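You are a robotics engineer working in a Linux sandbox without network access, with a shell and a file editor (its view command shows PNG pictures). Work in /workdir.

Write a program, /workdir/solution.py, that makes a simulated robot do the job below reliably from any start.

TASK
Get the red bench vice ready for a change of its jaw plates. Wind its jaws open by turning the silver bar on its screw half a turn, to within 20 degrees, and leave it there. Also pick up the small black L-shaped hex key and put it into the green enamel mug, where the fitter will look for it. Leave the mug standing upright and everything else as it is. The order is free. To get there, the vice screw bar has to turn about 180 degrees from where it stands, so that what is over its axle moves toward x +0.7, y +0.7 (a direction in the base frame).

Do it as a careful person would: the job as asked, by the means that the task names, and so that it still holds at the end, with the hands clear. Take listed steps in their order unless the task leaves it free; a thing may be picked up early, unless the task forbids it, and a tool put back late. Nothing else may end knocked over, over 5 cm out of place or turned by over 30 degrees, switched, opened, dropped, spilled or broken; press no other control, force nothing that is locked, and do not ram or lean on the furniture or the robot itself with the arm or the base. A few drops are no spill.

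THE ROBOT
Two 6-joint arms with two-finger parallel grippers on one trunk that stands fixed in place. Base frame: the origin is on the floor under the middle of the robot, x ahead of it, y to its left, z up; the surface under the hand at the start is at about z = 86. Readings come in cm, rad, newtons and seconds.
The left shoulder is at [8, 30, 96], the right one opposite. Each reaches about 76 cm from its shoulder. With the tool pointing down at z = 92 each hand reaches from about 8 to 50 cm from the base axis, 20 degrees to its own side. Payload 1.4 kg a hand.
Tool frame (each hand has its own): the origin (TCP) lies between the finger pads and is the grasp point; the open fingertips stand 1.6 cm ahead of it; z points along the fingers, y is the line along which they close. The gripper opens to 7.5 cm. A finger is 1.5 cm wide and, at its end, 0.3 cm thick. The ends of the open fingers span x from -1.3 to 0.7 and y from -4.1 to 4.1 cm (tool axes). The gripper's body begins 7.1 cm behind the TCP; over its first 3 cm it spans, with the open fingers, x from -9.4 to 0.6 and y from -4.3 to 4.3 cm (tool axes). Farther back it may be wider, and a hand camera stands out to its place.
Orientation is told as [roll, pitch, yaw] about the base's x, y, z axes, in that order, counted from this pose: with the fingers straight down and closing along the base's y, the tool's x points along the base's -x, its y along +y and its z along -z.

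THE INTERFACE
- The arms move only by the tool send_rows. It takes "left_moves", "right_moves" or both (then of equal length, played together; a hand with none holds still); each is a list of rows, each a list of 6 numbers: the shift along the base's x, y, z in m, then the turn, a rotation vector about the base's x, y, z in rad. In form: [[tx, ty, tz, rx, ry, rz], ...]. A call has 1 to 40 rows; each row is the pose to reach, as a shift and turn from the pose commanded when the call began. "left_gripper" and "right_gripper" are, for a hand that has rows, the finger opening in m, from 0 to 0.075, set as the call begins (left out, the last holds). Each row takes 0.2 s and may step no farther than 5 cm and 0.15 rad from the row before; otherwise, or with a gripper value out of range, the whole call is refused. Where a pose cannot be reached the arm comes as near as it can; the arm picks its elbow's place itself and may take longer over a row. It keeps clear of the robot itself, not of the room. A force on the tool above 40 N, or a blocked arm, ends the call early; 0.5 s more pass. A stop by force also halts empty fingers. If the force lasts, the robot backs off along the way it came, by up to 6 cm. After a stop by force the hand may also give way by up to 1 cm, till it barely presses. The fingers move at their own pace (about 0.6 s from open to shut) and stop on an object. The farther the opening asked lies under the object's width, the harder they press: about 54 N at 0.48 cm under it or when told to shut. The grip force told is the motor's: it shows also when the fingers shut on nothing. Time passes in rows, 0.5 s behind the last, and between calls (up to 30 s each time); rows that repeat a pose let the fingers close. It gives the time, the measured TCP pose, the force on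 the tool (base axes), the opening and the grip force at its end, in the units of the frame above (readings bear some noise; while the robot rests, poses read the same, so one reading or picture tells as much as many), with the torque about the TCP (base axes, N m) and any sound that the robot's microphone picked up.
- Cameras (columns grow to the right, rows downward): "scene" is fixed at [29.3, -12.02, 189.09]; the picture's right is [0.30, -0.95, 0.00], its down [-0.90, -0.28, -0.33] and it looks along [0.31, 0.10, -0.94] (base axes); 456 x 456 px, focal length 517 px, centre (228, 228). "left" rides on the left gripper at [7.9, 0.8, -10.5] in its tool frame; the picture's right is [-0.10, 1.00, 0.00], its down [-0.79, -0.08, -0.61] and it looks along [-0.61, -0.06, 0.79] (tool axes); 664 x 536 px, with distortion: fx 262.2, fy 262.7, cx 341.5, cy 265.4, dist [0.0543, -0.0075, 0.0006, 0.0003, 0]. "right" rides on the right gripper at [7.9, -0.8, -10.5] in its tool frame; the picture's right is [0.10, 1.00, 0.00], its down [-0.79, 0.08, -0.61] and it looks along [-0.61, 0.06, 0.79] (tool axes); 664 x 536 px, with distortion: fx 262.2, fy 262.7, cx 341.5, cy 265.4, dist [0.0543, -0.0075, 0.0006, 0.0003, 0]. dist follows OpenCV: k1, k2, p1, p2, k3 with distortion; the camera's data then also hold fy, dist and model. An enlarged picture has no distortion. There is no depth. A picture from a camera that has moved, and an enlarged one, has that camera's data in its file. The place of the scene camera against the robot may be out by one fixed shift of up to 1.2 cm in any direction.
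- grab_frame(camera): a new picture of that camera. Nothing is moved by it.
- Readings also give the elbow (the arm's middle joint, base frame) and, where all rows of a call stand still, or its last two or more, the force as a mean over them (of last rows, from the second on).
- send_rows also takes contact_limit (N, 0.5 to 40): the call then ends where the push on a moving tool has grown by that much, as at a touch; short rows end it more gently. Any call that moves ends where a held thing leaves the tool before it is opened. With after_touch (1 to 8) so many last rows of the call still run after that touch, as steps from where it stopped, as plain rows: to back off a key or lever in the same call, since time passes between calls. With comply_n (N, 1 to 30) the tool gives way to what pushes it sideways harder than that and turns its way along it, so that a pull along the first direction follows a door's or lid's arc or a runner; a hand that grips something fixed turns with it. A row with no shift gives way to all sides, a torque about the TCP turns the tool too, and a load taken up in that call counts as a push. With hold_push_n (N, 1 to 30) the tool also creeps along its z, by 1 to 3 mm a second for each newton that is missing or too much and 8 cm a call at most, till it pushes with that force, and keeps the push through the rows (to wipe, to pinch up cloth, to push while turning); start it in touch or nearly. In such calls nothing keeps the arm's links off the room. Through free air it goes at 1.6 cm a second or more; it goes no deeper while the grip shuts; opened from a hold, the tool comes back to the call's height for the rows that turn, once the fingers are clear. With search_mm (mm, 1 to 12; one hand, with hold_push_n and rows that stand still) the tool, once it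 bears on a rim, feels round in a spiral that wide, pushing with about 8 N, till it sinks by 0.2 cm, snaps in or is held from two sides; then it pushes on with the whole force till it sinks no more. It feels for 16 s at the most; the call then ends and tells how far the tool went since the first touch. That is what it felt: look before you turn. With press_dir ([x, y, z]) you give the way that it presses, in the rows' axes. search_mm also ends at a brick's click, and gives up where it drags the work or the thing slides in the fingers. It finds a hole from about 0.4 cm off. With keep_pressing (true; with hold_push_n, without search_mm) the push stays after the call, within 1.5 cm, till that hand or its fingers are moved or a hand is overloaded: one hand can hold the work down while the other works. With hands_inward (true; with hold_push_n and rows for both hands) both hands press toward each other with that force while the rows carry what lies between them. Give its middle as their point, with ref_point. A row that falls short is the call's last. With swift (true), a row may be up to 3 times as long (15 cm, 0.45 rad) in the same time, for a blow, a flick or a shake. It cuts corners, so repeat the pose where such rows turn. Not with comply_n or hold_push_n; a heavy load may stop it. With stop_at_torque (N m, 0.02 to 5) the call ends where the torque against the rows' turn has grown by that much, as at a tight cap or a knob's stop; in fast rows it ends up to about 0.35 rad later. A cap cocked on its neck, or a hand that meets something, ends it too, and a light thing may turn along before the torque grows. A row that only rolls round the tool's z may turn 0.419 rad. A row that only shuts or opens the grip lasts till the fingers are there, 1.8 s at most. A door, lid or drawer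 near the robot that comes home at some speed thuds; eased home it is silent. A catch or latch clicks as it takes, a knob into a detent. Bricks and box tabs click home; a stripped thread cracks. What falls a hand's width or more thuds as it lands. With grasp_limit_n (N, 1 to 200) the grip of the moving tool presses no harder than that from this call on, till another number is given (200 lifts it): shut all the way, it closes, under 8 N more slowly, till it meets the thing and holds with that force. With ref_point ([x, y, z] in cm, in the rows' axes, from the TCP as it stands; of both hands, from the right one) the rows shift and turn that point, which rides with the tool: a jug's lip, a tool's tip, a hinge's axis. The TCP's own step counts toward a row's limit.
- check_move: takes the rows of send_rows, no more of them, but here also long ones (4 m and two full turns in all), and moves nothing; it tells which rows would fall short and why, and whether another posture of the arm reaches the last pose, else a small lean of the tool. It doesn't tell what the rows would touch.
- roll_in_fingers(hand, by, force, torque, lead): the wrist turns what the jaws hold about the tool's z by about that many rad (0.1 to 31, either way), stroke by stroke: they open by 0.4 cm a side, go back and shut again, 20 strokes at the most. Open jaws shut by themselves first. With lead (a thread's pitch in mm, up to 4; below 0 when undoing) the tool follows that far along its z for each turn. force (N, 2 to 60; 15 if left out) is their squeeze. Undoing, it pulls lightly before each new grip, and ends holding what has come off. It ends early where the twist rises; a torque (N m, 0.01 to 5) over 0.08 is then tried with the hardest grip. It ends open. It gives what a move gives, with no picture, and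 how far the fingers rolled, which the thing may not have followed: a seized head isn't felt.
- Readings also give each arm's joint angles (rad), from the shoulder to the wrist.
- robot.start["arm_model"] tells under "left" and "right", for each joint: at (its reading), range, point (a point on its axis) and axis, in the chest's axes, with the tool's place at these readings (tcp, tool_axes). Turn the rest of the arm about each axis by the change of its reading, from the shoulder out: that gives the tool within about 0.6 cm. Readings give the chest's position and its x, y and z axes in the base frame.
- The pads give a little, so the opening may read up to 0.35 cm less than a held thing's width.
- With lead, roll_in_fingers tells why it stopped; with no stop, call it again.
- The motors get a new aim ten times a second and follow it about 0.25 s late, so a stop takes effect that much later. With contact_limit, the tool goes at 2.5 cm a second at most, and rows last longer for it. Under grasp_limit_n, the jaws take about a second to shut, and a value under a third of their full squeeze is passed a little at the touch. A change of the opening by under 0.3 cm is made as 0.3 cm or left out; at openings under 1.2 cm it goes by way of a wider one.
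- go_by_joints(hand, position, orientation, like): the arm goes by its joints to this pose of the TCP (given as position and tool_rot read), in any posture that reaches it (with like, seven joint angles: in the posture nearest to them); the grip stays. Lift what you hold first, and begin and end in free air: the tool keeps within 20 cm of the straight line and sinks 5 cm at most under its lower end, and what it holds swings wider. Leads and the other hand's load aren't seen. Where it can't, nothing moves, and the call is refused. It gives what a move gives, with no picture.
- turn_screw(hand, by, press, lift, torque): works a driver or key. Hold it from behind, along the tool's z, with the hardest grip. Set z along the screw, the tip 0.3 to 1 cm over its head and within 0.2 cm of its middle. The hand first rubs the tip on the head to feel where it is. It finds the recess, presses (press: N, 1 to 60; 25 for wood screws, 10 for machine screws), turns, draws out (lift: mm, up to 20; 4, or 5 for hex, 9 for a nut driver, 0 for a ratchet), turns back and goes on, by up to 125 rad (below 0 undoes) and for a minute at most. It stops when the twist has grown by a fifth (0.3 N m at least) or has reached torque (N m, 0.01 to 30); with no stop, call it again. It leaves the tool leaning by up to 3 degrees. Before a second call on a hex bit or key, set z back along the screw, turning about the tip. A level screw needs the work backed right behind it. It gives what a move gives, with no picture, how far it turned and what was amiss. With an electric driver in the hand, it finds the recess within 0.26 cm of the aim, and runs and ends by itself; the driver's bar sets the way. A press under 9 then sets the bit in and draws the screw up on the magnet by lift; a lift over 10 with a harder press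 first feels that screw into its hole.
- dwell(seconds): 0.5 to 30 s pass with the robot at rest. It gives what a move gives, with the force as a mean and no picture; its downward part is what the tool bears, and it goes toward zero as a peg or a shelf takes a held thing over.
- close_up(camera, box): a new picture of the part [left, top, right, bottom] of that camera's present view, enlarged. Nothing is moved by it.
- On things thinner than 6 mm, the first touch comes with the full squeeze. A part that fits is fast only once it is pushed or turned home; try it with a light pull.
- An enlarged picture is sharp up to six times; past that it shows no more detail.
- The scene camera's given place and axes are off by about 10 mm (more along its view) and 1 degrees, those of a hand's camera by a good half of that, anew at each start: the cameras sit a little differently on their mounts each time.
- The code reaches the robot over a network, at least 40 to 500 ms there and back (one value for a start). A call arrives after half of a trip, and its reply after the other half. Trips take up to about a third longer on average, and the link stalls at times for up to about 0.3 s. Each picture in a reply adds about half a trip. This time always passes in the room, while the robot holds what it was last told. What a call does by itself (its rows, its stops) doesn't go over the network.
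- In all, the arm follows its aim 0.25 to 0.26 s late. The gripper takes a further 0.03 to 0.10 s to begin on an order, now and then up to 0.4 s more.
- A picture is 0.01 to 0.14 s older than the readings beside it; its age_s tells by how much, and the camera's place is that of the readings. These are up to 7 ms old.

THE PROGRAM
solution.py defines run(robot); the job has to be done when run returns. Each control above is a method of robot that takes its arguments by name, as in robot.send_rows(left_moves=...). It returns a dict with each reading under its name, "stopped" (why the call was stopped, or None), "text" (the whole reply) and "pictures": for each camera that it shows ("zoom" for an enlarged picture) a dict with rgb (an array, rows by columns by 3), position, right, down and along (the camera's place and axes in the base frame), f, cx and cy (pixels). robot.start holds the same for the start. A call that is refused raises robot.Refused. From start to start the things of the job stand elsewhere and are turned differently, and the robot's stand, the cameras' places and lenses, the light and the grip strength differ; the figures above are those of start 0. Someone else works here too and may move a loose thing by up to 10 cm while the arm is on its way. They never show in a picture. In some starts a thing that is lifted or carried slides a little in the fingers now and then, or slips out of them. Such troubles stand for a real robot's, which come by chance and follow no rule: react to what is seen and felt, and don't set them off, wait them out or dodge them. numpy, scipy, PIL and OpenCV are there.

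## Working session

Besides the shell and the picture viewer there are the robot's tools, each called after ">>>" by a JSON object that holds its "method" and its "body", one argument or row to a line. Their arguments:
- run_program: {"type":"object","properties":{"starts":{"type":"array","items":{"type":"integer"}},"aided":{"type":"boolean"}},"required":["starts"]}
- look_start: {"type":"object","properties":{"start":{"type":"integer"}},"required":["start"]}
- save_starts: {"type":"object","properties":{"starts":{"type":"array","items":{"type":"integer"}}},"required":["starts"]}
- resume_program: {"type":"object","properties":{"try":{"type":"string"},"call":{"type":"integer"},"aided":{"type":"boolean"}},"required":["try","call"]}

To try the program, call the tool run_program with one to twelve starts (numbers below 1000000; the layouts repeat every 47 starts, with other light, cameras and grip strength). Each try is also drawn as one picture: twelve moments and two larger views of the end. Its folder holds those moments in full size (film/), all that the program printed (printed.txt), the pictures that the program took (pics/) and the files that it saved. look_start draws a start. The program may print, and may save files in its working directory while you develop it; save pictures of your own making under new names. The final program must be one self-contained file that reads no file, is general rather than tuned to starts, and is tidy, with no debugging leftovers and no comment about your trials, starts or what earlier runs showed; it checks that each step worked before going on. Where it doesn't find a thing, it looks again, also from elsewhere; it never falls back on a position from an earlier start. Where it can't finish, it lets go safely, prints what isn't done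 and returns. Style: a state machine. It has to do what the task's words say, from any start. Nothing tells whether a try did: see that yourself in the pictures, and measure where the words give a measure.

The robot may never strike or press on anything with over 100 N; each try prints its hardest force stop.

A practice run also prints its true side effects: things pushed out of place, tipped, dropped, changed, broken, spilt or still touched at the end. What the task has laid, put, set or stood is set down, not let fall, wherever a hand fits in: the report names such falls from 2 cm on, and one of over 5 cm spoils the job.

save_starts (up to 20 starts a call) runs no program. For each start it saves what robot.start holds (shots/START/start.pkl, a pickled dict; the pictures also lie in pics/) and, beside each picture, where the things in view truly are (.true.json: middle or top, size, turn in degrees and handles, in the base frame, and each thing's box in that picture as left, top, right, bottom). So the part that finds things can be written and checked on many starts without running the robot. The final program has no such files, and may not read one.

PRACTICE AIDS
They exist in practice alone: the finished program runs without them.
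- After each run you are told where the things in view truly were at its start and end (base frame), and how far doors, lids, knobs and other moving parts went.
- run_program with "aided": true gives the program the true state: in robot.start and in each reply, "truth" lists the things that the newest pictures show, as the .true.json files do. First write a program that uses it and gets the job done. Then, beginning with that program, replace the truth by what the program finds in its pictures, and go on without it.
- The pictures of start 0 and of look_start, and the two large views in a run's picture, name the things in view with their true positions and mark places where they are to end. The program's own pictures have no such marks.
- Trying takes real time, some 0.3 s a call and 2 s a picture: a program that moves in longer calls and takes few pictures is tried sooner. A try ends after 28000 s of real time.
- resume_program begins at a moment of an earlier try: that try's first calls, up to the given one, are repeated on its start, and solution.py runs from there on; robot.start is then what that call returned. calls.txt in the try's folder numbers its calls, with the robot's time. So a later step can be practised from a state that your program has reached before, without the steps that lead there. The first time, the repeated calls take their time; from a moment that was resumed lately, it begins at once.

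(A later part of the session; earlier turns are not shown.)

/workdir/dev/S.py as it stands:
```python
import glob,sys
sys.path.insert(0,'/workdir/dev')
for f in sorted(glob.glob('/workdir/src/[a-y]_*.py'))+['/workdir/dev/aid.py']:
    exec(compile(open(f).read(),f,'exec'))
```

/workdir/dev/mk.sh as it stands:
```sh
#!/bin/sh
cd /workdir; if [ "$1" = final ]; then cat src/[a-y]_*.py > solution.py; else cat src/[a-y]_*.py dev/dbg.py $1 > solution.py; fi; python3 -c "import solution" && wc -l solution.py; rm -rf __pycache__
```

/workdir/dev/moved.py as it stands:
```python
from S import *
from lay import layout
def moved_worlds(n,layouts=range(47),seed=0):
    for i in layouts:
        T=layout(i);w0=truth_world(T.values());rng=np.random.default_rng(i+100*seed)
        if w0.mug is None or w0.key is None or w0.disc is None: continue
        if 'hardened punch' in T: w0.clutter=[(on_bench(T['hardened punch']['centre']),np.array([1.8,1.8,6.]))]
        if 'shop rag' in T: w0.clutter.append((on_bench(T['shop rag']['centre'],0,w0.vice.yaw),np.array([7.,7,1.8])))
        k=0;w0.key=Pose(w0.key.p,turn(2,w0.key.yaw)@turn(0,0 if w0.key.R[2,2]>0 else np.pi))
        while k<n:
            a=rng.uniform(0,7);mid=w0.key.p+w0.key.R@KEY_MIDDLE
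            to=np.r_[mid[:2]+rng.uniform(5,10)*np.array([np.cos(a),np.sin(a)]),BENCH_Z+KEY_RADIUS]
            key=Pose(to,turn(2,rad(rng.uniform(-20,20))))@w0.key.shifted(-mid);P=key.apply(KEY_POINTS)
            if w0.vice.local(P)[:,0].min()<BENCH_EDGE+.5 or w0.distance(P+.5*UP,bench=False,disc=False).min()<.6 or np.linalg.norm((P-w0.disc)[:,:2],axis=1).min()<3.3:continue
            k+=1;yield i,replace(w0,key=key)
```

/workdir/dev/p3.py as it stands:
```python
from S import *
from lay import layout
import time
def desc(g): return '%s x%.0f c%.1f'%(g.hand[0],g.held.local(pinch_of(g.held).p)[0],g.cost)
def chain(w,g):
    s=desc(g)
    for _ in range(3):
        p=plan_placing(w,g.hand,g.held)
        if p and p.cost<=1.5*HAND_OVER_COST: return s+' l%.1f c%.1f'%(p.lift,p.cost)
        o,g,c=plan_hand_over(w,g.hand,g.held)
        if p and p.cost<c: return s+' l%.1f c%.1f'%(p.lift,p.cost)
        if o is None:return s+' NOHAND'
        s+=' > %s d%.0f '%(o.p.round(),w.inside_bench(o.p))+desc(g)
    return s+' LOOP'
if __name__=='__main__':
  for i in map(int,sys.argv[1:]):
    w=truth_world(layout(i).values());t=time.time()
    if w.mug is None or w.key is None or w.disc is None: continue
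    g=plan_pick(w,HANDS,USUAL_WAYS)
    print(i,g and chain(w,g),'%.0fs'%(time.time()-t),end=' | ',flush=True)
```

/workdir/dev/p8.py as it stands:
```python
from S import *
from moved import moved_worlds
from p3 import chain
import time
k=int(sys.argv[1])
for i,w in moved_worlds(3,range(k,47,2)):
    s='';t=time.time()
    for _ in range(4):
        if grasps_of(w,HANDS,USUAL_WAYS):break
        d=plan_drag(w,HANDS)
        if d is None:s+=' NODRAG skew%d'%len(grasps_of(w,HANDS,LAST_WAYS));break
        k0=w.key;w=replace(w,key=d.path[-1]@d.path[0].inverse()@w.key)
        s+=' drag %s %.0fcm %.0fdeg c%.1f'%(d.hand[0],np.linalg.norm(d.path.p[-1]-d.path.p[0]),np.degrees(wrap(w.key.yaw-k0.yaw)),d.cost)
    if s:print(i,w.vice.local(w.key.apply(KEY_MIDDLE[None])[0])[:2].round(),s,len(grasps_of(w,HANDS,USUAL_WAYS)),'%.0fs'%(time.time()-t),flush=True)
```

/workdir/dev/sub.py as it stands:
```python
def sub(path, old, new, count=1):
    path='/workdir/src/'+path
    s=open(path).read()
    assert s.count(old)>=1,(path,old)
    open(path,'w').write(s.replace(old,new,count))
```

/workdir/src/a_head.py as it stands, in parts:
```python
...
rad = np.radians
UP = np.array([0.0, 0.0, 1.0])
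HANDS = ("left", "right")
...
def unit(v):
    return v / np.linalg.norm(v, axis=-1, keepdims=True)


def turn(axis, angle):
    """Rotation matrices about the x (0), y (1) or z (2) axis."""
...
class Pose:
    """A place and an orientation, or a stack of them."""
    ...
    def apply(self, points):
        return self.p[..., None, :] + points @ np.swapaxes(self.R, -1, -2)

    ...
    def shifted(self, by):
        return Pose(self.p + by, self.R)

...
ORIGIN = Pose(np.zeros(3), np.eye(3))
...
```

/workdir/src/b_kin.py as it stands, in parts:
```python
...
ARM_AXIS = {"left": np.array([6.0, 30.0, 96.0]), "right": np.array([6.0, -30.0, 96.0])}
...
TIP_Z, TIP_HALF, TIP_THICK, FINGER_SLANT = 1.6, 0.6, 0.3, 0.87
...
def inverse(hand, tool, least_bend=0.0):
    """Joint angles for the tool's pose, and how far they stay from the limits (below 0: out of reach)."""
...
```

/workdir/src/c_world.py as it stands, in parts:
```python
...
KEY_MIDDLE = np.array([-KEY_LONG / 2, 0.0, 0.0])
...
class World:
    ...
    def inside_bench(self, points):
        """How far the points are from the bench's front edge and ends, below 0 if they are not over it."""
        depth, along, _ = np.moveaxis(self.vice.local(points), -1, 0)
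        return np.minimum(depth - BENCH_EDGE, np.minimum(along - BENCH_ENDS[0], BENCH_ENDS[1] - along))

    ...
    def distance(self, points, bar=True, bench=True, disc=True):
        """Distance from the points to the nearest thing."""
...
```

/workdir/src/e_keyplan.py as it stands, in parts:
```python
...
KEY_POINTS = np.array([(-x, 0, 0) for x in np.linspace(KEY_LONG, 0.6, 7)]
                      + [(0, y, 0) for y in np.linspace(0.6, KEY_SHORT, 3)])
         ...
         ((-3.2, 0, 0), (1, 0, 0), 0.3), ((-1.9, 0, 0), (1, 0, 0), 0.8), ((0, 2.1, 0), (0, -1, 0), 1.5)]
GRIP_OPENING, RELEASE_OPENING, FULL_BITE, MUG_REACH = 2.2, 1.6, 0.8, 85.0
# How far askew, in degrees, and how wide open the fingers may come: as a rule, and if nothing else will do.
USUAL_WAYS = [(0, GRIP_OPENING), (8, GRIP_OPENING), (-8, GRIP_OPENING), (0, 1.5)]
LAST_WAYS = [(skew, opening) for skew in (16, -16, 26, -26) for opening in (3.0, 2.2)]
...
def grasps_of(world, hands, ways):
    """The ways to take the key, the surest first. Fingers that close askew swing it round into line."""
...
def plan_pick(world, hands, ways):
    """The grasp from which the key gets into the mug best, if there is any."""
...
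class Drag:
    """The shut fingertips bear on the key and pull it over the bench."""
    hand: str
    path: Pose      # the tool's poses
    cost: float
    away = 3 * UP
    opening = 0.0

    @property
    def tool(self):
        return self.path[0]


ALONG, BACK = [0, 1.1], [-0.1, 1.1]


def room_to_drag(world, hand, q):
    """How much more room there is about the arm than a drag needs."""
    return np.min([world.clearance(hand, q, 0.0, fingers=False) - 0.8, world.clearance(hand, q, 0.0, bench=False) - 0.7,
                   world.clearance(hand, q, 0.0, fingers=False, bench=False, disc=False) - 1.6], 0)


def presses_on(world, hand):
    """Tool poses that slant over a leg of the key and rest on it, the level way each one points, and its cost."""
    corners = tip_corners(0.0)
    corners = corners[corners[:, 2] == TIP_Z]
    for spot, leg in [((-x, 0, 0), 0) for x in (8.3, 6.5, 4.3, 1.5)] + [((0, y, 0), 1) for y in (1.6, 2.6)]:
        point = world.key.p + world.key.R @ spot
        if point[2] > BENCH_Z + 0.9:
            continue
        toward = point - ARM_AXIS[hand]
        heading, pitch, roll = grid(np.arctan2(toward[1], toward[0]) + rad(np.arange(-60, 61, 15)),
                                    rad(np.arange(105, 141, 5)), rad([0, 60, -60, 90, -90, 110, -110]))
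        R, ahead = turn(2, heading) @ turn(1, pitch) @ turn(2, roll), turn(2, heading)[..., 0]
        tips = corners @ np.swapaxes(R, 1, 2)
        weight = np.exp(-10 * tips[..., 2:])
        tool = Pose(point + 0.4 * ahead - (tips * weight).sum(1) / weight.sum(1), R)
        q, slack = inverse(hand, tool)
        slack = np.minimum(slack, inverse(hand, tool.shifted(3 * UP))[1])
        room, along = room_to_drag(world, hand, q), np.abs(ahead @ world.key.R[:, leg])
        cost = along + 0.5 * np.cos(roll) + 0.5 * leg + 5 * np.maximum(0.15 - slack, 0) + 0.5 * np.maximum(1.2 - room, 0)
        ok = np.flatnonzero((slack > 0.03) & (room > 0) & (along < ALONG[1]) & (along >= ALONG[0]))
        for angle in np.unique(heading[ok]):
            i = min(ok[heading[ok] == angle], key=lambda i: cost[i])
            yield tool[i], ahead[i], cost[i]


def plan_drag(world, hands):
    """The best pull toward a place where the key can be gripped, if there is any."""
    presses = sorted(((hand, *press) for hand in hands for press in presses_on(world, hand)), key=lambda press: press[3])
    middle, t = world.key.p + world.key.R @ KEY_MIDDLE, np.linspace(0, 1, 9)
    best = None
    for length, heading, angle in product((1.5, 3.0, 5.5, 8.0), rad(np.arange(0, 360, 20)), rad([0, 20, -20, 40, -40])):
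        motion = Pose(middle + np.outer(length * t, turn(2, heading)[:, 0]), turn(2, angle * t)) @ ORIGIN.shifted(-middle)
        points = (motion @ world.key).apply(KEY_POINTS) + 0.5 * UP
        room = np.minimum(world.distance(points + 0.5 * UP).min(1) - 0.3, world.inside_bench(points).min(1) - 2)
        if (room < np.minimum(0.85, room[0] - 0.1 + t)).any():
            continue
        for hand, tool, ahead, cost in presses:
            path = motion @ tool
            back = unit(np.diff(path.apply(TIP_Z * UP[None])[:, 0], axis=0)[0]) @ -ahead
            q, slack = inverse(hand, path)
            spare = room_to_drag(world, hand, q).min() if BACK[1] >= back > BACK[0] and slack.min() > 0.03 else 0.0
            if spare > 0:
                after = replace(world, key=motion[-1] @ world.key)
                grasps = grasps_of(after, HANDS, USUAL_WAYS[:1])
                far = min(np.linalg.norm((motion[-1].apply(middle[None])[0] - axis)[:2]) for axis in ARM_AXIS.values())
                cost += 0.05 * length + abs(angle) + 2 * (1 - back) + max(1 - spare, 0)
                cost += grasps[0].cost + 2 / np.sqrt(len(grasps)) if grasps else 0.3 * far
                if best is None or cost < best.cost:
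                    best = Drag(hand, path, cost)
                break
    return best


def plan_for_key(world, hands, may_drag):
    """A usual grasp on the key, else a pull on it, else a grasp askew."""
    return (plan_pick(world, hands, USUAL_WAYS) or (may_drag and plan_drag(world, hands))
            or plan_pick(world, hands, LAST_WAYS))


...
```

```bash
cd /workdir/dev && python3 - <<'E'
from sub import sub
sub('e_keyplan.py','ALONG, BACK = [0, 1.1], [-0.1, 1.1]\n\n\n','')
sub('e_keyplan.py',' & (along < ALONG[1]) & (along >= ALONG[0]))',')')
sub('e_keyplan.py','''        cost = along + 0.5 * np.cos(roll) + 0.5 * leg + 5 * np.maximum(0.15 - slack, 0) + 0.5 * np.maximum(1.2 - room, 0)
''','''        cost = (price + 2 * along ** 2 + 0.5 * np.abs(np.cos(roll)) + 5 * np.maximum(0.15 - slack, 0)
                + 0.5 * np.maximum(1.2 - room, 0))
''')
sub('e_keyplan.py','for spot, leg in [((-x, 0, 0), 0) for x in (8.3, 6.5, 4.3, 1.5)] + [((0, y, 0), 1) for y in (1.6, 2.6)]:','for spot, leg, price in PRESSES:')
sub('e_keyplan.py','ahead @ world.key.R[:, leg]','ahead @ world.key.R @ leg')
sub('e_keyplan.py','''GRIP_OPENING, RELEASE_OPENING''','''# Where the fingertips may bear on it to pull it, told in the same way.
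PRESSES = [((-8.3, 0, 0), (1, 0, 0), 0.8), ((-6.8, 0, 0), (1, 0, 0), 0.1), ((-4.3, 0, 0), (1, 0, 0), 0.0),
           ((-1.5, 0, 0), (1, 0, 0), 0.1), ((0, 1.8, 0), (0, -1, 0), 0.5), ((0, 2.6, 0), (0, -1, 0), 1.0)]
GRIP_OPENING, RELEASE_OPENING''')
s=open('../src/e_keyplan.py').read()
a=s.index('def plan_drag');b=s.index('def plan_for_key')
s=s[:a]+'''def plan_drag(world, hands):
    """The best pull toward a place where the key can be gripped, if there is any."""
    presses = [(hand, *press) for hand in hands for press in presses_on(world, hand)]
    middle, t = world.key.p + world.key.R @ KEY_MIDDLE, np.linspace(0, 1, 9)
    drags = []
    for length, heading, angle in product((2.0, 3.5, 5.5, 8.0), rad(np.arange(0, 360, 20)), rad([0, 20, -20, 40, -40])):
        middles = middle + np.outer(length * t, turn(2, heading)[:, 0])
        motion = Pose(middles, turn(2, angle * t)) @ ORIGIN.shifted(-middle)
        points = (motion @ world.key).apply(KEY_POINTS) + 0.5 * UP
        room = np.minimum(world.distance(points + 0.5 * UP).min(1) - 0.3, world.inside_bench(points).min(1) - 2)
        if (room < np.minimum(0.85, room[0] - 0.1 + t)).any():
            continue
        drag = drag_along(world, presses, motion)
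        if drag is not None:
            grasps = grasps_of(replace(world, key=motion[-1] @ world.key), HANDS, USUAL_WAYS[:1])
            far = min(np.linalg.norm((middles[-1] - axis)[:2]) for axis in ARM_AXIS.values())
            drag.cost += 0.05 * length + 2 / length + abs(angle)
            drag.cost += grasps[0].cost + 2 / np.sqrt(len(grasps)) if grasps else 0.5 * far
            drags.append(drag)
    return min(drags, key=lambda drag: drag.cost, default=None)


'''+s[b:]
s=s.replace('def plan_drag','''def drag_along(world, presses, motion):
    """The cheapest press that can follow the key's motion. The fingers pull best straight back."""
    drags = []
    for hand, tool, ahead, cost in presses:
        path = motion @ tool
        tips = path.p + TIP_Z * path.R[:, :, 2]
        drags.append(Drag(hand, path, cost + 3 * (1 + unit(tips[1] - tips[0]) @ ahead)))
    for drag in sorted(drags, key=lambda drag: drag.cost):
        q, slack = inverse(drag.hand, drag.path)
        spare = room_to_drag(world, drag.hand, q).min() if slack.min() > 0.03 else 0.0
        if spare > 0:
            return replace(drag, cost=drag.cost + max(1 - spare, 0))
    return None


def plan_drag''')
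open('../src/e_keyplan.py','w').write(s)
E
sed -i "s/s+=' drag %s %.0fcm %.0fdeg c%.1f'%(d.hand\[0\],/s+=' drag %s b%.1f %.0fcm %.0fdeg c%.1f'%(d.hand[0],-unit(d.path.p[1]-d.path.p[0])@unit(d.path.R[0][:,2]*(1,1,0)),/" p8.py; (timeout 550 python3 p8.py 0 > /tmp/a.txt & timeout 550 python3 p8.py 1 > /tmp/b.txt; wait); cat /tmp/a.txt /tmp/b.txt
```

```text
16 [ 26. -26.]  drag r b1.0 4cm 20deg c5.2 15 2s
18 [ 17. -15.]  drag r b0.5 8cm 0deg c5.8 180 2s
20 [ 28. -17.]  drag l b1.0 8cm 0deg c5.7 8 3s
26 [ 24. -16.]  NODRAG skew0 0 0s
26 [ 24. -18.]  NODRAG skew0 0 0s
30 [ 19. -21.]  drag l b0.9 4cm 0deg c7.8 3 2s
30 [ 20. -20.]  drag l b1.0 4cm 20deg c7.3 3 2s
36 [ 29. -10.]  drag l b0.9 9cm 20deg c4.3 52 2s
36 [ 29. -13.]  drag l b0.9 8cm 0deg c5.5 12 2s
1 [ 24. -19.]  drag l b0.9 6cm 0deg c6.9 3 2s
1 [ 18. -19.]  drag l b0.9 6cm 0deg c7.7 4 1s
1 [ 22. -20.]  drag l b1.0 5cm 0deg c6.8 4 2s
5 [ 15. -25.]  drag r b1.0 4cm 0deg c7.9 8 1s
5 [ 19. -12.]  drag r b0.7 2cm 0deg c38.2 drag r b-0.7 2cm 0deg c43.3 drag r b0.7 2cm 0deg c38.2 drag r b-0.7 2cm 0deg c43.3 0 2s
5 [ 25. -18.]  NODRAG skew0 0 0s
9 [ 40. -18.]  drag l b0.9 3cm 20deg c43.0 drag l b1.0 2cm 0deg c40.3 drag l b0.8 8cm 0deg c37.3 drag l b0.9 6cm -20deg c7.0 4 6s
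9 [ 19. -28.]  NODRAG skew0 0 0s
9 [ 23. -32.]  NODRAG skew0 0 0s
11 [ 23. -18.]  drag l b1.0 6cm 40deg c7.4 11 2s
13 [ 17. -13.]  drag r b1.0 1cm -20deg c38.5 drag r b0.0 6cm 0deg c40.1 drag r b0.8 4cm 20deg c9.1 7 2s
19 [ 30. -22.]  drag l b0.9 9cm 20deg c8.1 3 1s
19 [ 16. -28.]  NODRAG skew0 0 0s
29 [ 26. -17.]  drag l b0.9 8cm -20deg c7.0 7 3s
29 [ 29. -18.]  drag l b0.9 8cm 0deg c6.5 6 3s
31 [ 22. -11.]  NODRAG skew0 0 1s
33 [ 18. -12.]  drag r b0.1 4cm 0deg c9.2 7 1s
33 [ 18. -12.]  drag r b0.9 3cm 40deg c6.7 98 2s
39 [ 35. -19.]  drag l b1.0 9cm 40deg c5.3 13 2s
39 [ 15. -18.]  drag l b1.0 2cm -20deg c7.6 5 2s
```

```bash
cd /workdir/dev && python3 - <<'E'
from sub import sub
sub('e_keyplan.py','''    """A usual grasp on the key, else a pull on it, else a grasp askew."""
    return (plan_pick(world, hands, USUAL_WAYS) or (may_drag and plan_drag(world, hands))
            or plan_pick(world, hands, LAST_WAYS))
''','''    """A usual grasp on the key; else a pull that leads to one; else a grasp askew; else a pull that brings it nearer."""
    grasp = plan_pick(world, hands, USUAL_WAYS)
    drag = plan_drag(world, hands) if may_drag and grasp is None else None
    if grasp is None and not (drag and drag.suffices):
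        grasp = plan_pick(world, hands, LAST_WAYS)
    return grasp or drag
''')
sub('e_keyplan.py','''    path: Pose      # the tool's poses
    cost: float
''','''    path: Pose              # the tool's poses
    cost: float
    suffices: bool = False  # whether the key can be gripped afterwards
''')
sub('e_keyplan.py','''            drag.cost += 0.05 * length + 2 / length + abs(angle)
            drag.cost += grasps[0].cost + 2 / np.sqrt(len(grasps)) if grasps else 0.5 * far
            drags.append(drag)
''','''            cost = drag.cost + 0.05 * length + 2 / length + abs(angle)
            cost += grasps[0].cost + 2 / np.sqrt(len(grasps)) if grasps else 0.5 * far
            drags.append(replace(drag, cost=cost, suffices=bool(grasps)))
''')
E
cd ..; dev/mk.sh
```

```text
2095 solution.py
```

>>> {"method": "run_program", "body": {
  "starts": [95,111,120,126,127,128,129,130,131,132,133,134]
}}

```text
start 95: the program ran to its end; ended at 171 s after 105 calls; force stops 0; side effects: none; picture: runs/039_start95/film.png
truly, at the start (base frame, cm): vice screw bar middle [50.0, -13.0, 90.6], turned to 0.0 degrees (shut 0.0, open 200.0); hex key middle [64.1, 4.0, 87.0], turned 84.0 degrees; mug top [52.5, 28.4, 86.4], turned -63.0 degrees; hardened punch middle [43.2, 30.0, 88.5], turned 90.0 degrees; enamel mug middle [53.2, 27.1, 90.0], turned -63.0 degrees; vice jaw middle [50.0, -5.5, 93.0], slid to 0.0 (shut 0.0, open 8.0); hardness sample middle [64.2, 4.0, 86.7], turned 90.0 degrees
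truly, at the end (base frame, cm): vice screw bar middle [50.0, -13.3, 90.6], turned to 177.7 degrees (shut 0.0, open 200.0); hex key middle [55.2, 30.0, 90.0], turned 3.0 degrees; mug top [52.5, 28.4, 86.4], turned -63.0 degrees; hardened punch middle [43.2, 30.0, 88.5], turned 90.0 degrees; enamel mug middle [53.2, 27.1, 90.0], turned -63.0 degrees; vice jaw middle [50.0, -5.8, 93.0], slid to 0.3 (shut 0.0, open 8.0)
truly, parts that move: vice screw bar turns from 0 (shut) to 200 (open) degrees: 0 at the start, 0 to 177.7 on the way, 177.7 at the end; vice jaw slides from 0 (shut) to 80 (open) mm: 0 at the start, 0 to 3 on the way, 3 at the end; drills drawer slides from 0 (shut) to 416 (open) mm: 0 at the start, 0 to 0 on the way, 0 at the end
Done: the key is in the mug and the bar has turned 177 degrees.

start 111: the program ran to its end; ended at 171 s after 102 calls; force stops 0; side effects: none; picture: runs/039_start111/film.png
truly, at the start (base frame, cm): vice screw bar middle [50.0, -13.0, 90.6], turned to 0.0 degrees (shut 0.0, open 200.0); hex key middle [61.3, 4.0, 87.0], turned 84.0 degrees; mug top [54.0, 31.1, 86.4], turned -79.0 degrees; hardened punch middle [40.4, 30.0, 88.5], turned 90.0 degrees; enamel mug middle [54.3, 29.6, 90.0], turned -79.0 degrees; vice jaw middle [50.0, -5.5, 93.0], slid to 0.0 (shut 0.0, open 8.0); hardness sample middle [61.4, 4.0, 86.7], turned 90.0 degrees; drills drawer middle [70.0, 11.8, 73.1], slid to 0.0 (shut 0.0, open 41.6)
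truly, at the end (base frame, cm): vice screw bar middle [50.0, -13.3, 90.6], turned to 175.9 degrees (shut 0.0, open 200.0); hex key middle [55.8, 28.6, 90.0], turned -46.0 degrees; mug top [54.0, 31.1, 86.4], turned -79.0 degrees; hardened punch middle [40.4, 30.0, 88.5], turned 90.0 degrees; enamel mug middle [54.3, 29.6, 90.0], turned -79.0 degrees; vice jaw middle [50.0, -5.8, 93.0], slid to 0.29 (shut 0.0, open 8.0)
truly, parts that move: vice screw bar turns from 0 (shut) to 200 (open) degrees: 0 at the start, 0 to 175.9 on the way, 175.9 at the end; vice jaw slides from 0 (shut) to 80 (open) mm: 0 at the start, 0 to 2.9 on the way, 2.9 at the end; drills drawer slides from 0 (shut) to 416 (open) mm: 0 at the start, 0 to 0 on the way, 0 at the end
Done: the key is in the mug and the bar has turned 172 degrees.

start 120: the program ran to its end; ended at 403 s after 135 calls; force stops 0; side effects: none; picture: runs/039_start120/film.png
truly, at the start (base frame, cm): vice screw bar middle [47.4, -2.1, 90.6], turned to 0.0 degrees (shut 0.0, open 200.0); hex key middle [67.8, 1.5, 87.0], turned 39.0 degrees; mug top [66.0, 26.2, 86.4], turned -92.0 degrees; enamel mug middle [66.0, 24.7, 90.0], turned -92.0 degrees; vice jaw middle [52.6, 3.2, 93.0], slid to 0.0 (shut 0.0, open 8.0); hardened punch middle [71.4, 34.6, 88.5], turned 45.0 degrees; hardness sample middle [67.9, 1.4, 86.7], turned 45.0 degrees
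truly, at the end (base frame, cm): vice screw bar middle [47.2, -2.3, 90.6], turned to 173.8 degrees (shut 0.0, open 200.0); hex key middle [67.0, 25.6, 90.3], turned 88.0 degrees; mug top [66.0, 26.2, 86.4], turned -92.0 degrees; vice jaw middle [52.4, 2.9, 93.0], slid to 0.29 (shut 0.0, open 8.0); enamel mug middle [66.0, 24.7, 90.0], turned -92.0 degrees
truly, parts that move: vice screw bar turns from 0 (shut) to 200 (open) degrees: 0 at the start, 0 to 173.8 on the way, 173.8 at the end; vice jaw slides from 0 (shut) to 80 (open) mm: 0 at the start, 0 to 2.9 on the way, 2.9 at the end; drills drawer slides from 0 (shut) to 416 (open) mm: 0 at the start, 0 to 0 on the way, 0 at the end
GRASP_KEY: the key is not where it was seen before
Done: the key is in the mug and the bar has turned 174 degrees.

start 126: the program ran to its end; ended at 216 s after 104 calls; force stops 0; side effects: none; picture: runs/039_start126/film.png
truly, at the start (base frame, cm): vice screw bar middle [47.0, 10.0, 90.6], turned to 0.0 degrees (shut 0.0, open 200.0); hex key middle [58.3, -10.9, 87.0], turned -6.0 degrees; mug top [73.6, 1.3, 86.4], turned -141.0 degrees; vice jaw middle [54.5, 10.0, 93.0], slid to 0.0 (shut 0.0, open 8.0); hardness sample middle [58.3, -11.0, 86.7], turned 0.0 degrees; shop rag middle [74.5, -27.0, 86.3], its own corners [[69.0, -35.4, 86.1], [69.6, -35.4, 86.3], [69.6, -35.1, 86.4], [69.1, -34.7, 86.6]], 27% lying open; swarf-coated parallel middle [61.5, -63.0, 87.2], turned -94.0 degrees; drills drawer middle [71.8, -10.0, 73.1], slid to 0.0 (shut 0.0, open 41.6); swarf-coated parallel middle [68.5, -63.0, 87.2], turned -86.0 degrees; enamel mug middle [72.4, 0.4, 90.0], turned -141.0 degrees
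truly, at the end (base frame, cm): vice screw bar middle [46.7, 10.0, 90.6], turned to 174.5 degrees (shut 0.0, open 200.0); hex key middle [73.1, 3.3, 91.0], turned -33.0 degrees; mug top [73.6, 1.3, 86.4], turned -141.0 degrees; vice jaw middle [54.2, 10.0, 93.0], slid to 0.29 (shut 0.0, open 8.0); hardness sample middle [58.3, -11.0, 86.7], turned 0.0 degrees
truly, parts that move: vice screw bar turns from 0 (shut) to 200 (open) degrees: 0 at the start, 0 to 174.5 on the way, 174.5 at the end; vice jaw slides from 0 (shut) to 80 (open) mm: 0 at the start, 0 to 2.9 on the way, 2.9 at the end; drills drawer slides from 0 (shut) to 416 (open) mm: 0 at the start, 0 to 0 on the way, 0 at the end
Done: the key is in the mug and the bar has turned 173 degrees.

start 127: the program ran to its end; ended at 466 s after 163 calls; force stops 0; side effects: none; picture: runs/039_start127/film.png
truly, at the start (base frame, cm): vice screw bar middle [42.0, 10.0, 90.6], turned to 0.0 degrees (shut 0.0, open 200.0); hex key middle [59.0, -6.9, 87.0], turned -6.0 degrees; mug top [73.9, 2.6, 86.4], turned 92.0 degrees; vice jaw middle [49.5, 10.0, 93.0], slid to 0.0 (shut 0.0, open 8.0); shop rag middle [69.5, -27.0, 86.3], its own corners [[64.0, -35.4, 86.1], [64.6, -35.4, 86.3], [64.6, -35.1, 86.4], [64.1, -34.7, 86.6]], 27% lying open; hardness sample middle [59.0, -7.0, 86.7], turned 0.0 degrees; drills drawer middle [66.8, -10.0, 73.1], slid to 0.0 (shut 0.0, open 41.6); swarf-coated parallel middle [56.5, -63.0, 87.2], turned -94.0 degrees; swarf-coated parallel middle [63.5, -63.0, 87.2], turned -86.0 degrees; enamel mug middle [73.9, 4.1, 90.0], turned 92.0 degrees
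truly, at the end (base frame, cm): vice screw bar middle [41.7, 10.0, 90.6], turned to 176.7 degrees (shut 0.0, open 200.0); hex key middle [73.8, 1.8, 90.5], turned 118.0 degrees; mug top [73.9, 2.6, 86.4], turned 92.0 degrees; vice jaw middle [49.2, 10.0, 93.0], slid to 0.29 (shut 0.0, open 8.0); hardness sample middle [59.0, -7.0, 86.7], turned 0.0 degrees
truly, parts that move: vice screw bar turns from 0 (shut) to 200 (open) degrees: 0 at the start, 0 to 176.7 on the way, 176.7 at the end; vice jaw slides from 0 (shut) to 80 (open) mm: 0 at the start, 0 to 2.9 on the way, 2.9 at the end; drills drawer slides from 0 (shut) to 416 (open) mm: 0 at the start, 0 to 0 on the way, 0 at the end
APPROACH_KEY: the key is not where it was seen before
Done: the key is in the mug and the bar has turned 175 degrees.

start 128: the program ran to its end; ended at 218 s after 98 calls; force stops 0; side effects: none; picture: runs/039_start128/film.png
truly, at the start (base frame, cm): vice screw bar middle [47.0, 20.0, 90.6], turned to 0.0 degrees (shut 0.0, open 200.0); hex key middle [56.4, -0.9, 87.0], turned -6.0 degrees; mug top [72.0, 3.1, 86.4], turned -120.0 degrees; vice jaw middle [54.5, 20.0, 93.0], slid to 0.0 (shut 0.0, open 8.0); swarf-coated parallel middle [61.5, -53.0, 87.2], turned -94.0 degrees; hardness sample middle [56.4, -1.0, 86.7], turned 0.0 degrees; shop rag middle [74.5, -17.0, 86.3], its own corners [[69.0, -25.4, 86.1], [69.6, -25.4, 86.3], [69.6, -25.1, 86.4], [69.1, -24.7, 86.6]], 27% lying open; swarf-coated parallel middle [68.5, -53.0, 87.2], turned -86.0 degrees
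truly, at the end (base frame, cm): vice screw bar middle [46.7, 20.0, 90.6], turned to 171.4 degrees (shut 0.0, open 200.0); hex key middle [72.3, 2.9, 90.5], turned -161.0 degrees; mug top [72.0, 3.2, 86.4], turned -120.0 degrees; vice jaw middle [54.2, 20.0, 93.0], slid to 0.29 (shut 0.0, open 8.0); hardness sample middle [56.4, -1.0, 86.7], turned 0.0 degrees
truly, parts that move: vice screw bar turns from 0 (shut) to 200 (open) degrees: 0 at the start, 0 to 171.4 on the way, 171.4 at the end; vice jaw slides from 0 (shut) to 80 (open) mm: 0 at the start, 0 to 2.9 on the way, 2.9 at the end; drills drawer slides from 0 (shut) to 416 (open) mm: 0 at the start, 0 to 0 on the way, 0 at the end
Done: the key is in the mug and the bar has turned 175 degrees.

start 129: the program ran to its end; ended at 340 s after 188 calls; force stops 0; side effects: none; picture: runs/039_start129/film.png
truly, at the start (base frame, cm): vice screw bar middle [50.0, -13.0, 90.6], turned to 0.0 degrees (shut 0.0, open 200.0); hex key middle [70.9, 8.6, 87.0], turned 84.0 degrees; mug top [51.5, 23.2, 86.4], turned -170.0 degrees; hardened punch middle [50.0, 34.6, 88.5], turned 90.0 degrees; enamel mug middle [50.0, 22.9, 90.0], turned -170.0 degrees; vice jaw middle [50.0, -5.5, 93.0], slid to 0.0 (shut 0.0, open 8.0)
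truly, at the end (base frame, cm): vice screw bar middle [50.0, -13.3, 90.6], turned to 184.4 degrees (shut 0.0, open 200.0); hex key middle [50.9, 21.4, 90.5], turned -76.0 degrees; mug top [51.5, 23.2, 86.4], turned -170.0 degrees; hardened punch middle [50.0, 34.6, 88.5], turned 90.0 degrees; enamel mug middle [50.0, 22.9, 90.0], turned -170.0 degrees; vice jaw middle [50.0, -5.9, 93.0], slid to 0.31 (shut 0.0, open 8.0)
truly, parts that move: vice screw bar turns from 0 (shut) to 200 (open) degrees: 0 at the start, 0 to 184.4 on the way, 184.4 at the end; vice jaw slides from 0 (shut) to 80 (open) mm: 0 at the start, 0 to 3.1 on the way, 3.1 at the end; drills drawer slides from 0 (shut) to 416 (open) mm: 0 at the start, 0 to 0 on the way, 0 at the end
GRASP_KEY: the key is not where it was seen before
GRASP_KEY: the key is not in the fingers
Done: the key is in the mug and the bar has turned 181 degrees.

start 130: the program ran to its end; ended at 173 s after 108 calls; force stops 0; side effects: none; picture: runs/039_start130/film.png
truly, at the start (base frame, cm): vice screw bar middle [50.0, -13.0, 90.6], turned to 0.0 degrees (shut 0.0, open 200.0); hex key middle [62.2, 4.0, 87.0], turned 84.0 degrees; mug top [48.7, 12.6, 86.4], turned -19.0 degrees; hardened punch middle [41.3, 30.0, 88.5], turned 90.0 degrees; enamel mug middle [50.1, 12.1, 90.0], turned -19.0 degrees; vice jaw middle [50.0, -5.5, 93.0], slid to 0.0 (shut 0.0, open 8.0); hardness sample middle [62.3, 4.0, 86.7], turned 90.0 degrees; drills drawer middle [70.0, 11.8, 73.1], slid to 0.0 (shut 0.0, open 41.6)
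truly, at the end (base frame, cm): vice screw bar middle [50.0, -13.3, 90.6], turned to 196.0 degrees (shut 0.0, open 200.0); hex key middle [47.7, 12.9, 90.5], turned 39.0 degrees; mug top [48.7, 12.6, 86.4], turned -19.0 degrees; hardened punch middle [41.3, 30.0, 88.5], turned 90.0 degrees; enamel mug middle [50.1, 12.1, 90.0], turned -19.0 degrees; vice jaw middle [50.0, -5.9, 93.0], slid to 0.33 (shut 0.0, open 8.0)
truly, parts that move: vice screw bar turns from 0 (shut) to 200 (open) degrees: 0 at the start, 0 to 196 on the way, 196 at the end; vice jaw slides from 0 (shut) to 80 (open) mm: 0 at the start, 0 to 3.3 on the way, 3.3 at the end; drills drawer slides from 0 (shut) to 416 (open) mm: 0 at the start, 0 to 0 on the way, 0 at the end
Done: the key is in the mug and the bar has turned 195 degrees.

start 131: the program ran to its end; ended at 323 s after 124 calls; force stops 0; side effects: none; picture: runs/039_start131/film.png
truly, at the start (base frame, cm): vice screw bar middle [40.3, -19.1, 90.6], turned to 0.0 degrees (shut 0.0, open 200.0); hex key middle [40.5, -42.9, 87.0], turned -51.0 degrees; mug top [63.9, -52.8, 86.4], turned -99.0 degrees; hardness sample middle [40.4, -43.0, 86.7], turned -45.0 degrees; vice jaw middle [45.6, -24.4, 93.0], slid to 0.0 (shut 0.0, open 8.0); drills drawer middle [43.7, -50.7, 73.1], slid to 0.0 (shut 0.0, open 41.6); shop rag middle [33.6, -64.7, 86.3], its own corners [[23.7, -66.7, 86.1], [24.2, -67.1, 86.3], [24.4, -66.9, 86.4], [24.3, -66.3, 86.6]], 27% lying open; enamel mug middle [63.6, -54.3, 90.0], turned -99.0 degrees
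truly, at the end (base frame, cm): vice screw bar middle [40.1, -18.9, 90.6], turned to 177.1 degrees (shut 0.0, open 200.0); hex key middle [63.8, -53.0, 89.9], turned -50.0 degrees; mug top [63.9, -52.8, 86.4], turned -99.0 degrees; vice jaw middle [45.4, -24.2, 93.0], slid to 0.3 (shut 0.0, open 8.0); hardness sample middle [40.4, -43.0, 86.7], turned -45.0 degrees; shop rag middle [33.6, -64.7, 86.3], its own corners [[23.7, -66.7, 86.1], [24.2, -67.1, 86.3], [24.4, -66.9, 86.4], [24.3, -66.3, 86.6]], 27% lying open; drills drawer middle [43.7, -50.7, 73.1], slid to 0.0 (shut 0.0, open 41.6)
truly, parts that move: vice screw bar turns from 0 (shut) to 200 (open) degrees: 0 at the start, 0 to 177.1 on the way, 177.1 at the end; vice jaw slides from 0 (shut) to 80 (open) mm: 0 at the start, 0 to 3 on the way, 3 at the end; drills drawer slides from 0 (shut) to 416 (open) mm: 0 at the start, 0 to 0 on the way, 0 at the end
GRASP_KEY: the right arm was stopped: stopped in row 4 (right hand): the held thing left the tool; the commanded pose is now the measured one
RECOVER: the key is not in the fingers
Done: the key is in the mug and the bar has turned 178 degrees.

start 132: the program ran to its end; ended at 252 s after 133 calls; force stops 0; side effects: none; picture: runs/039_start132/film.png
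truly, at the start (base frame, cm): vice screw bar middle [36.8, -22.6, 90.6], turned to 0.0 degrees (shut 0.0, open 200.0); hex key middle [37.9, -45.6, 87.0], turned -51.0 degrees; mug top [59.2, -54.9, 86.4], turned -170.0 degrees; hardness sample middle [37.8, -45.6, 86.7], turned -45.0 degrees; vice jaw middle [42.0, -27.9, 93.0], slid to 0.0 (shut 0.0, open 8.0); shop rag middle [30.0, -68.3, 86.3], its own corners [[20.2, -70.3, 86.1], [20.6, -70.7, 86.3], [20.8, -70.5, 86.4], [20.7, -69.8, 86.6]], 27% lying open; drills drawer middle [40.1, -54.3, 73.1], slid to 0.0 (shut 0.0, open 41.6); enamel mug middle [57.7, -55.2, 90.0], turned -170.0 degrees
truly, at the end (base frame, cm): vice screw bar middle [36.6, -22.4, 90.6], turned to 172.4 degrees (shut 0.0, open 200.0); hex key middle [58.3, -55.8, 90.8], turned 67.0 degrees; mug top [59.2, -54.9, 86.4], turned -170.0 degrees; vice jaw middle [41.8, -27.7, 93.0], slid to 0.29 (shut 0.0, open 8.0); hardness sample middle [37.8, -45.6, 86.7], turned -45.0 degrees; drills drawer middle [40.1, -54.3, 73.1], slid to 0.0 (shut 0.0, open 41.6); shop rag middle [30.0, -68.3, 86.3], its own corners [[20.2, -70.3, 86.1], [20.6, -70.7, 86.3], [20.8, -70.5, 86.4], [20.7, -69.8, 86.6]], 27% lying open; enamel mug middle [57.7, -55.2, 90.0], turned -170.0 degrees
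truly, parts that move: vice screw bar turns from 0 (shut) to 200 (open) degrees: 0 at the start, 0 to 172.4 on the way, 172.4 at the end; vice jaw slides from 0 (shut) to 80 (open) mm: 0 at the start, 0 to 2.9 on the way, 2.9 at the end; drills drawer slides from 0 (shut) to 416 (open) mm: 0 at the start, 0 to 0 on the way, 0 at the end
GRASP_KEY: the key is not where it was seen before
Done: the key is in the mug and the bar has turned 177 degrees.

start 133: the program ran to its end; ended at 208 s after 128 calls; force stops 0; side effects: none; picture: runs/039_start133/film.png
truly, at the start (base frame, cm): vice screw bar middle [50.0, -13.0, 90.6], turned to 0.0 degrees (shut 0.0, open 200.0); hex key middle [70.9, 11.5, 87.0], turned 84.0 degrees; mug top [77.8, 28.7, 86.4], turned -168.0 degrees; hardened punch middle [50.0, 37.5, 88.5], turned 90.0 degrees; vice jaw middle [50.0, -5.5, 93.0], slid to 0.0 (shut 0.0, open 8.0); hardness sample middle [71.0, 11.5, 86.7], turned 90.0 degrees; enamel mug middle [76.3, 28.4, 90.0], turned -168.0 degrees; drills drawer middle [70.0, 11.8, 73.1], slid to 0.0 (shut 0.0, open 41.6)
truly, at the end (base frame, cm): vice screw bar middle [50.0, -13.3, 90.6], turned to 184.4 degrees (shut 0.0, open 200.0); hex key middle [78.1, 29.5, 90.2], turned -38.0 degrees; mug top [77.8, 28.7, 86.4], turned -169.0 degrees; hardened punch middle [50.0, 37.5, 88.5], turned 90.0 degrees; vice jaw middle [50.0, -5.9, 93.0], slid to 0.31 (shut 0.0, open 8.0)
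truly, parts that move: vice screw bar turns from 0 (shut) to 200 (open) degrees: 0 at the start, 0 to 184.4 on the way, 184.4 at the end; vice jaw slides from 0 (shut) to 80 (open) mm: 0 at the start, 0 to 3.1 on the way, 3.1 at the end; drills drawer slides from 0 (shut) to 416 (open) mm: 0 at the start, 0 to 0 on the way, 0 at the end
APPROACH_KEY: the key is not where it was seen before
Done: the key is in the mug and the bar has turned 181 degrees.

start 134: the program ran to its end; ended at 201 s after 105 calls; force stops 0; side effects: none; picture: runs/039_start134/film.png
truly, at the start (base frame, cm): vice screw bar middle [37.0, 15.0, 90.6], turned to 0.0 degrees (shut 0.0, open 200.0); hex key middle [50.4, -5.9, 87.0], turned -6.0 degrees; mug top [61.4, 9.8, 86.4], turned -26.0 degrees; vice jaw middle [44.5, 15.0, 93.0], slid to 0.0 (shut 0.0, open 8.0); shop rag middle [64.5, -22.0, 86.3], its own corners [[59.0, -30.4, 86.1], [59.6, -30.4, 86.3], [59.6, -30.1, 86.4], [59.1, -29.7, 86.6]], 27% lying open; hardness sample middle [50.4, -6.0, 86.7], turned 0.0 degrees; enamel mug middle [62.7, 9.1, 90.0], turned -26.0 degrees; swarf-coated parallel middle [51.5, -58.0, 87.2], turned -94.0 degrees; swarf-coated parallel middle [58.5, -58.0, 87.2], turned -86.0 degrees; drills drawer middle [61.8, -5.0, 73.1], slid to 0.0 (shut 0.0, open 41.6); hardened punch middle [76.4, 15.0, 88.5], turned 0.0 degrees
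truly, at the end (base frame, cm): vice screw bar middle [36.7, 15.0, 90.6], turned to 176.2 degrees (shut 0.0, open 200.0); hex key middle [62.7, 10.2, 90.5], turned -106.0 degrees; mug top [61.4, 9.8, 86.4], turned -26.0 degrees; vice jaw middle [44.2, 15.0, 93.0], slid to 0.29 (shut 0.0, open 8.0); hardness sample middle [50.4, -6.0, 86.7], turned 0.0 degrees; swarf-coated parallel middle [51.5, -58.0, 87.2], turned -94.0 degrees; shop rag middle [64.5, -22.0, 86.3], its own corners [[59.0, -30.4, 86.1], [59.6, -30.4, 86.3], [59.6, -30.1, 86.4], [59.1, -29.7, 86.6]], 27% lying open; enamel mug middle [62.8, 9.2, 90.0], turned -26.0 degrees
truly, parts that move: vice screw bar turns from 0 (shut) to 200 (open) degrees: 0 at the start, 0 to 176.2 on the way, 176.2 at the end; vice jaw slides from 0 (shut) to 80 (open) mm: 0 at the start, 0 to 2.9 on the way, 2.9 at the end; drills drawer slides from 0 (shut) to 416 (open) mm: 0 at the start, 0 to 0 on the way, 0 at the end
Done: the key is in the mug and the bar has turned 176 degrees.
```

```bash
cd /workdir && grep -c "^DRAG_KEY" runs/039*/log.txt | grep -v ":0"; sed -n '/WATCH_BAR/,$p' runs/039_start130/log.txt | cut -c1-150; tail -32 runs/039_start130/moves.txt | cut -c1-130; cat src/d_barplan.py
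```

```text
runs/039_start129/log.txt:2
WATCH_BAR t100 call 67
   fit 23 sight q [0.48 0.58] sh [0.65 1.  ] s 0.39 d [-0.55 -2.26  0.13] [ 2.5  1.7 -1.6] prior 1.0
   bar 24 exp 0 got 3.2 true None
   arm r shift [ 0.    0.   -0.21] twist [-2.5 -1.7  1.6] scene [ 0.18 -0.35  0.  ] w 0.00 cpu 1
WATCH_BAR t107 call 70
   fit 25 sight q [0.62 0.55] sh [0.71 1.  ] s 0.52 d [-0.16 -0.41  0.24] [ 0.  -1.1 -0.2] prior 0.4
   bar 26 exp 3 got 3.6 true None
   arm r shift [ 0.    0.   -0.46] twist [-2.5 -0.5  1.8] scene [ 0.03 -0.76  0.  ] w 0.00 cpu 1
PUSH_BAR t114 call 73
   fit 27 sight q [0.62 0.57 0.62] sh [0.69 1.   0.97] s 0.56 d [-0.02 -0.02  0.02] [-0.  -0.4  0.1] prior 1.0
   fit 28 sight q [0.47 0.59 0.5 ] sh [0.43 1.   0.73] s 0.39 d [-0.07  0.33 -0.08] [ 0.5 -0.9 -0.3] prior 0.4
   arm r shift [ 0.08 -0.31 -0.39] twist [-3.   0.8  2. ] scene [ 0.03 -0.76  0.  ] w 0.00 cpu 3
WATCH_BAR t135 call 88
   fit 29 sight q [0.66 0.52] sh [1. 1.] s 0.63 d [-0.19 -0.27  0.25] [-0.7 -0.2  0.7] prior 1.0
   bar 30 exp 40 got 77.1 true None
   arm r shift [ 0.    0.   -0.64] twist [-2.3  0.9  1.4] scene [-0.25 -0.72  0.  ] w 0.00 cpu 1
PUSH_BAR t142 call 92
   fit 31 sight q [0.64 0.42 0.65] sh [1. 1. 1.] s 0.61 d [ 0.3  -0.27 -0.13] [0.9 0.6 0.4] prior 1.0
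   fit 32 sight q [0.58 0.73 0.63] sh [0.86 1.   0.73] s 0.54 d [ 0.48  0.17 -0.92] [4.8 0.6 0.6] prior 0.8
   arm r shift [-0.79  0.18  0.41] twist [-8.  -0.2  0.3] scene [-0.25 -0.72  0.  ] w 0.00 cpu 3
WATCH_BAR t164 call 104
   fit 33 sight q [0.67 0.57] sh [0.93 1.  ] s 0.60 d [-1.05  0.15  1.11] [-5.6 -1.  -0.4] prior 1.0
   bar 34 exp 129 got 198.6 true None
   arm r shift [ 0.    0.   -0.72] twist [-2.4  0.8  0.8] scene [-0.5  -0.87  0.  ] w 0.00 cpu 1
FINISH t169 call 107
!! Done: the key is in the mug and the bar has turned 195 degrees.
   arm r shift [ 0.    0.   -0.72] twist [-2.4  0.8  0.8] scene [-0.5  -0.87  0.  ] w 0.00 cpu 0
54 t83 l rows 11 last [ 2.95  5.07 -3.31] pos [ 48.28  15.44 103.6 ] F [-2.8  2.   0.4] w 0.48 
57 t86 l rows 2 last [ 0.15 -0.01 -0.54] pos [ 48.46  15.38 103.15] F [ 0.5 -0.5  1.6] w 0.48 
60 t91 l rows 10 last [-0.17  0.07 -8.96] pos [48.46 15.29 94.2 ] F [-0.6 -0.6  1.2] w 0.48 
61 t92 l rows 4 last [0. 0. 0.] pos [48.45 15.3  94.14] F [-0.8  0.   0.4] w 1.59 
62 t94 l rows 8 last [0.2  0.   9.46] pos [ 48.53  15.42 103.43] F [-4.8  2.8 -1.8] w 1.59 
63 t98 l rows 14 last [-15.86  13.9   -1.73] pos [ 33.14  29.33 101.46] F [-1.6  0.2 -1.2] w 1.59 
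64 t100 l rows 7 last [-7.83  0.59 -1.43] pos [ 25.37  30.05 100.08] F [ 1.8 -0.4  1.8] w 1.59 
68 t106 r rows 19 last [26.65 12.09 -8.41] pos [ 51.71 -17.77  91.94] F [-5.9  2.1  2.3] w 0.00 
71 t113 r rows 21 last [ 1.58 -1.65  2.5 ] pos [ 53.15 -19.51  94.45] F [-8.2  3.9  0.3] w 0.00 
76 t118 r rows 2 last [ 1.79  0.02 -3.68] pos [ 54.96 -19.61  90.7 ] F [-8.9  3.4  1.3] w 0.00 
79 t122 r rows 2 last [-0.1   0.54 -0.36] pos [ 54.88 -19.22  89.88] F [-7.4  4.6  1.7] w 0.00 
80 t123 r rows 2 last [ 0.3  -0.26  1.21] pos [ 55.25 -19.32  90.39] F [ 8.  -4.7 -3.9] w 0.00 
81 t125 r rows 6 last [ 0.83  5.87 -3.42] pos [ 56.28 -13.56  88.8 ] F [ 0.1 -0.4  3.1] w 0.00 
82 t126 r rows 2 last [-0.33 -0.06 -0.65] pos [ 55.93 -13.59  87.86] F [ 0.5 -0.5  1.1] w 0.00 
83 t127 r rows 2 last [0.42 0.04 1.59] pos [ 56.02 -13.56  87.85] F [ 5.6 -1.6 -3.1] w 0.00 
84 t128 r rows 2 last [ 0.17 -0.1   0.82] pos [ 56.15 -13.64  88.51] F [-1.4  0.2 -2.1] w 0.00 
85 t130 r rows 9 last [-1.97  0.09  5.48] pos [ 55.05 -13.7   93.6 ] F [ 7.1 -0.7 -2.8] w 0.00 
86 t133 r rows 9 last [-3.19 -0.19  2.18] pos [ 51.92 -13.86  96.27] F [ 5.5 -1.5 -1.2] w 0.00 
87 t134 r rows 2 last [ 1.87  0.09 -1.18] pos [ 53.21 -13.79  96.36] F [-0.9 -0.1  0.9] w 0.00 
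88 t135 r rows 5 last [-0.48 -5.74  1.72] pos [ 52.5  -19.13  97.95] F [-4.6  3.1  0.2] w 0.00 
89 t139 r rows 16 last [-11.57   2.82  17.09] pos [ 41.29 -16.53 114.63] F [ 2.2 -2.1 -0.8] w 0.00 
90 t141 r rows 5 last [  4.16  -0.15 -12.01] pos [ 45.02 -16.6  102.98] F [ 0.7 -0.4 -0.9] w 0.00 
95 t149 r rows 15 last [ 7.79 -2.87 -3.84] pos [ 52.77 -19.37  99.02] F [-7.2  3.9 -1.8] w 0.00 
98 t153 r rows 3 last [ 0.59 -0.09 -1.43] pos [ 53.5  -19.44  98.02] F [-1.2  1.3  0.5] w 0.00 
99 t155 r rows 6 last [ 0.88  6.03 -1.19] pos [ 54.51 -13.62  95.98] F [ 5.9 -1.6 -0.5] w 0.00 
100 t157 r rows 9 last [-6.35 -0.39  0.21] pos [ 48.89 -14.    96.68] F [ 7.1 -1.6  1.8] w 0.00 
101 t160 r rows 9 last [-3.13  0.08 -2.65] pos [ 45.72 -13.99  94.6 ] F [5.1 0.  0.8] w 0.00 
102 t162 r rows 8 last [-1.03  0.02 -4.31] pos [ 44.86 -14.01  91.21] F [ 0.9 -1.3  4. ] w 0.00 
103 t163 r rows 2 last [0.46 0.   3.35] pos [ 44.19 -13.85  92.45] F [ 2.1 -0.4 -2. ] w 0.00 
104 t164 r rows 6 last [-1.12 -5.79  2.1 ] pos [ 43.07 -19.56  94.98] F [-3.4  3.5 -0.1] w 0.00 
105 t168 r rows 15 last [-1.23  4.09  7.46] pos [ 41.92 -15.64 102.81] F [-6.9  3.7 -1.2] w 0.00 
108 t173 r rows 13 last [-17.11 -14.45  -2.57] pos [ 25.19 -30.   100.01] F [ 0.9 -0.5  0.1] w 0.00 
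# ------------------------------------------------------------------ planning for the bar

PUSH_RADIUS, PUSH_DEPTH, PUSH_GAP, STAND_OFF = 6.2, 1.7, 1.8, -4.0


def bar_direction(angle):
    """Where an arm of the bar points in the vice's frame: 0 is right as seen from the front, opening counts up."""
    angle = np.asarray(angle, float)
    return np.stack([0 * angle, -np.cos(angle), np.sin(angle)], -1)


def pushing_poses(vice, R, angles, gap=0.0, depth=PUSH_DEPTH):
    """Tool poses in which the straight edge of the shut fingers trails an arm of the bar by the gap.

    The fingertips reach through the plane in which the bar turns by the depth.
    """
    along, ahead = bar_direction(angles) @ vice.R.T, bar_direction(np.asarray(angles) + np.pi / 2) @ vice.R.T
    normal = unit(np.cross(R[:, 2], along))
    offset = (BAR_RADIUS + 0.55 * np.abs(normal @ R[:, 1])) / np.abs((normal * ahead).sum(-1)) + gap
    edge = vice.p + PUSH_RADIUS * along - offset[..., None] * ahead
    p = edge - R @ np.array([TIP_HALF, 0, TIP_Z - depth / (R[:, 2] @ vice.R[:, 0])])
    return Pose(p, np.broadcast_to(R, p.shape + (3,)))


@dataclass
class Stroke:
    """One push on an arm of the bar, with the tool's orientation kept."""
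    hand: str
    R: np.ndarray
    first: float
    last: float
    cost: float

    def unlike(self, other):
        """How much the arm's posture at the start differs from that of another stroke."""
        swing = np.linalg.norm(bar_direction(self.first) - bar_direction(other.first))
        return np.linalg.norm(spin_of(self.R @ other.R.T)) + 0.3 * swing + 2 * (self.hand != other.hand)


def strokes_between(world, first, last):
    """The reachable ways to push an arm of the bar from one angle to another."""
    angles = np.linspace(first, last + rad(8), 8)
    lead = world.vice.R @ bar_direction((first + last) / 2 + np.pi / 2)
    for yaw, pitch in zip(*grid(rad(np.arange(-40, 41, 10)), rad(np.arange(0, 41, 10)))):
        z = (turn(2, world.vice.yaw + yaw) @ turn(1, pitch))[:, 0]
        y = unit(np.cross(z, lead))
        R = np.stack([np.cross(y, z), y, z], -1)
        for hand in HANDS:
            q, slack = inverse(hand, pushing_poses(world.vice, R, angles))
            q_out, slack_out = inverse(hand, pushing_poses(world.vice, R, angles[[0, -2]], PUSH_GAP, STAND_OFF))
            slack = min(slack.min(), slack_out.min())
            if slack < 0.03:
                continue
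            centres, radii = arm_balls(hand, q, 0.0, fingers=False)
            off_bar = np.linalg.norm(np.cross(world.vice.local(centres), bar_direction(angles)[:, None]), axis=-1)
            room = min((off_bar - radii).min() - HUB_RADIUS,
                       world.clearance(hand, np.vstack([q, q_out]), 0.0, bar=False).min() + 1.5)
            if room > 1.0:
                folded = max(q_out[:, 2].max() - 2.4, 0)
                cost = abs(yaw) + abs(pitch - rad(15)) + 3 * max(0.3 - slack, 0) + folded + 0.3 * max(2 - room, 0)
                yield Stroke(hand, R, first, last, cost)


def plan_stroke(world, angle, target, like):
    """The best next push toward the target, like another one if that does about as well."""
    rest = target - angle
    for length in (rest if rest < rad(115) else rad(75), min(rest, rad(45))):
        strokes = [stroke for first in (angle, angle + np.pi) for stroke in strokes_between(world, first, first + length)]
        if strokes:
            return min(strokes, key=lambda stroke: stroke.cost + (0.0 if like is None else 0.25 * stroke.unlike(like)))
    raise Trouble("the bar is out of reach")
```

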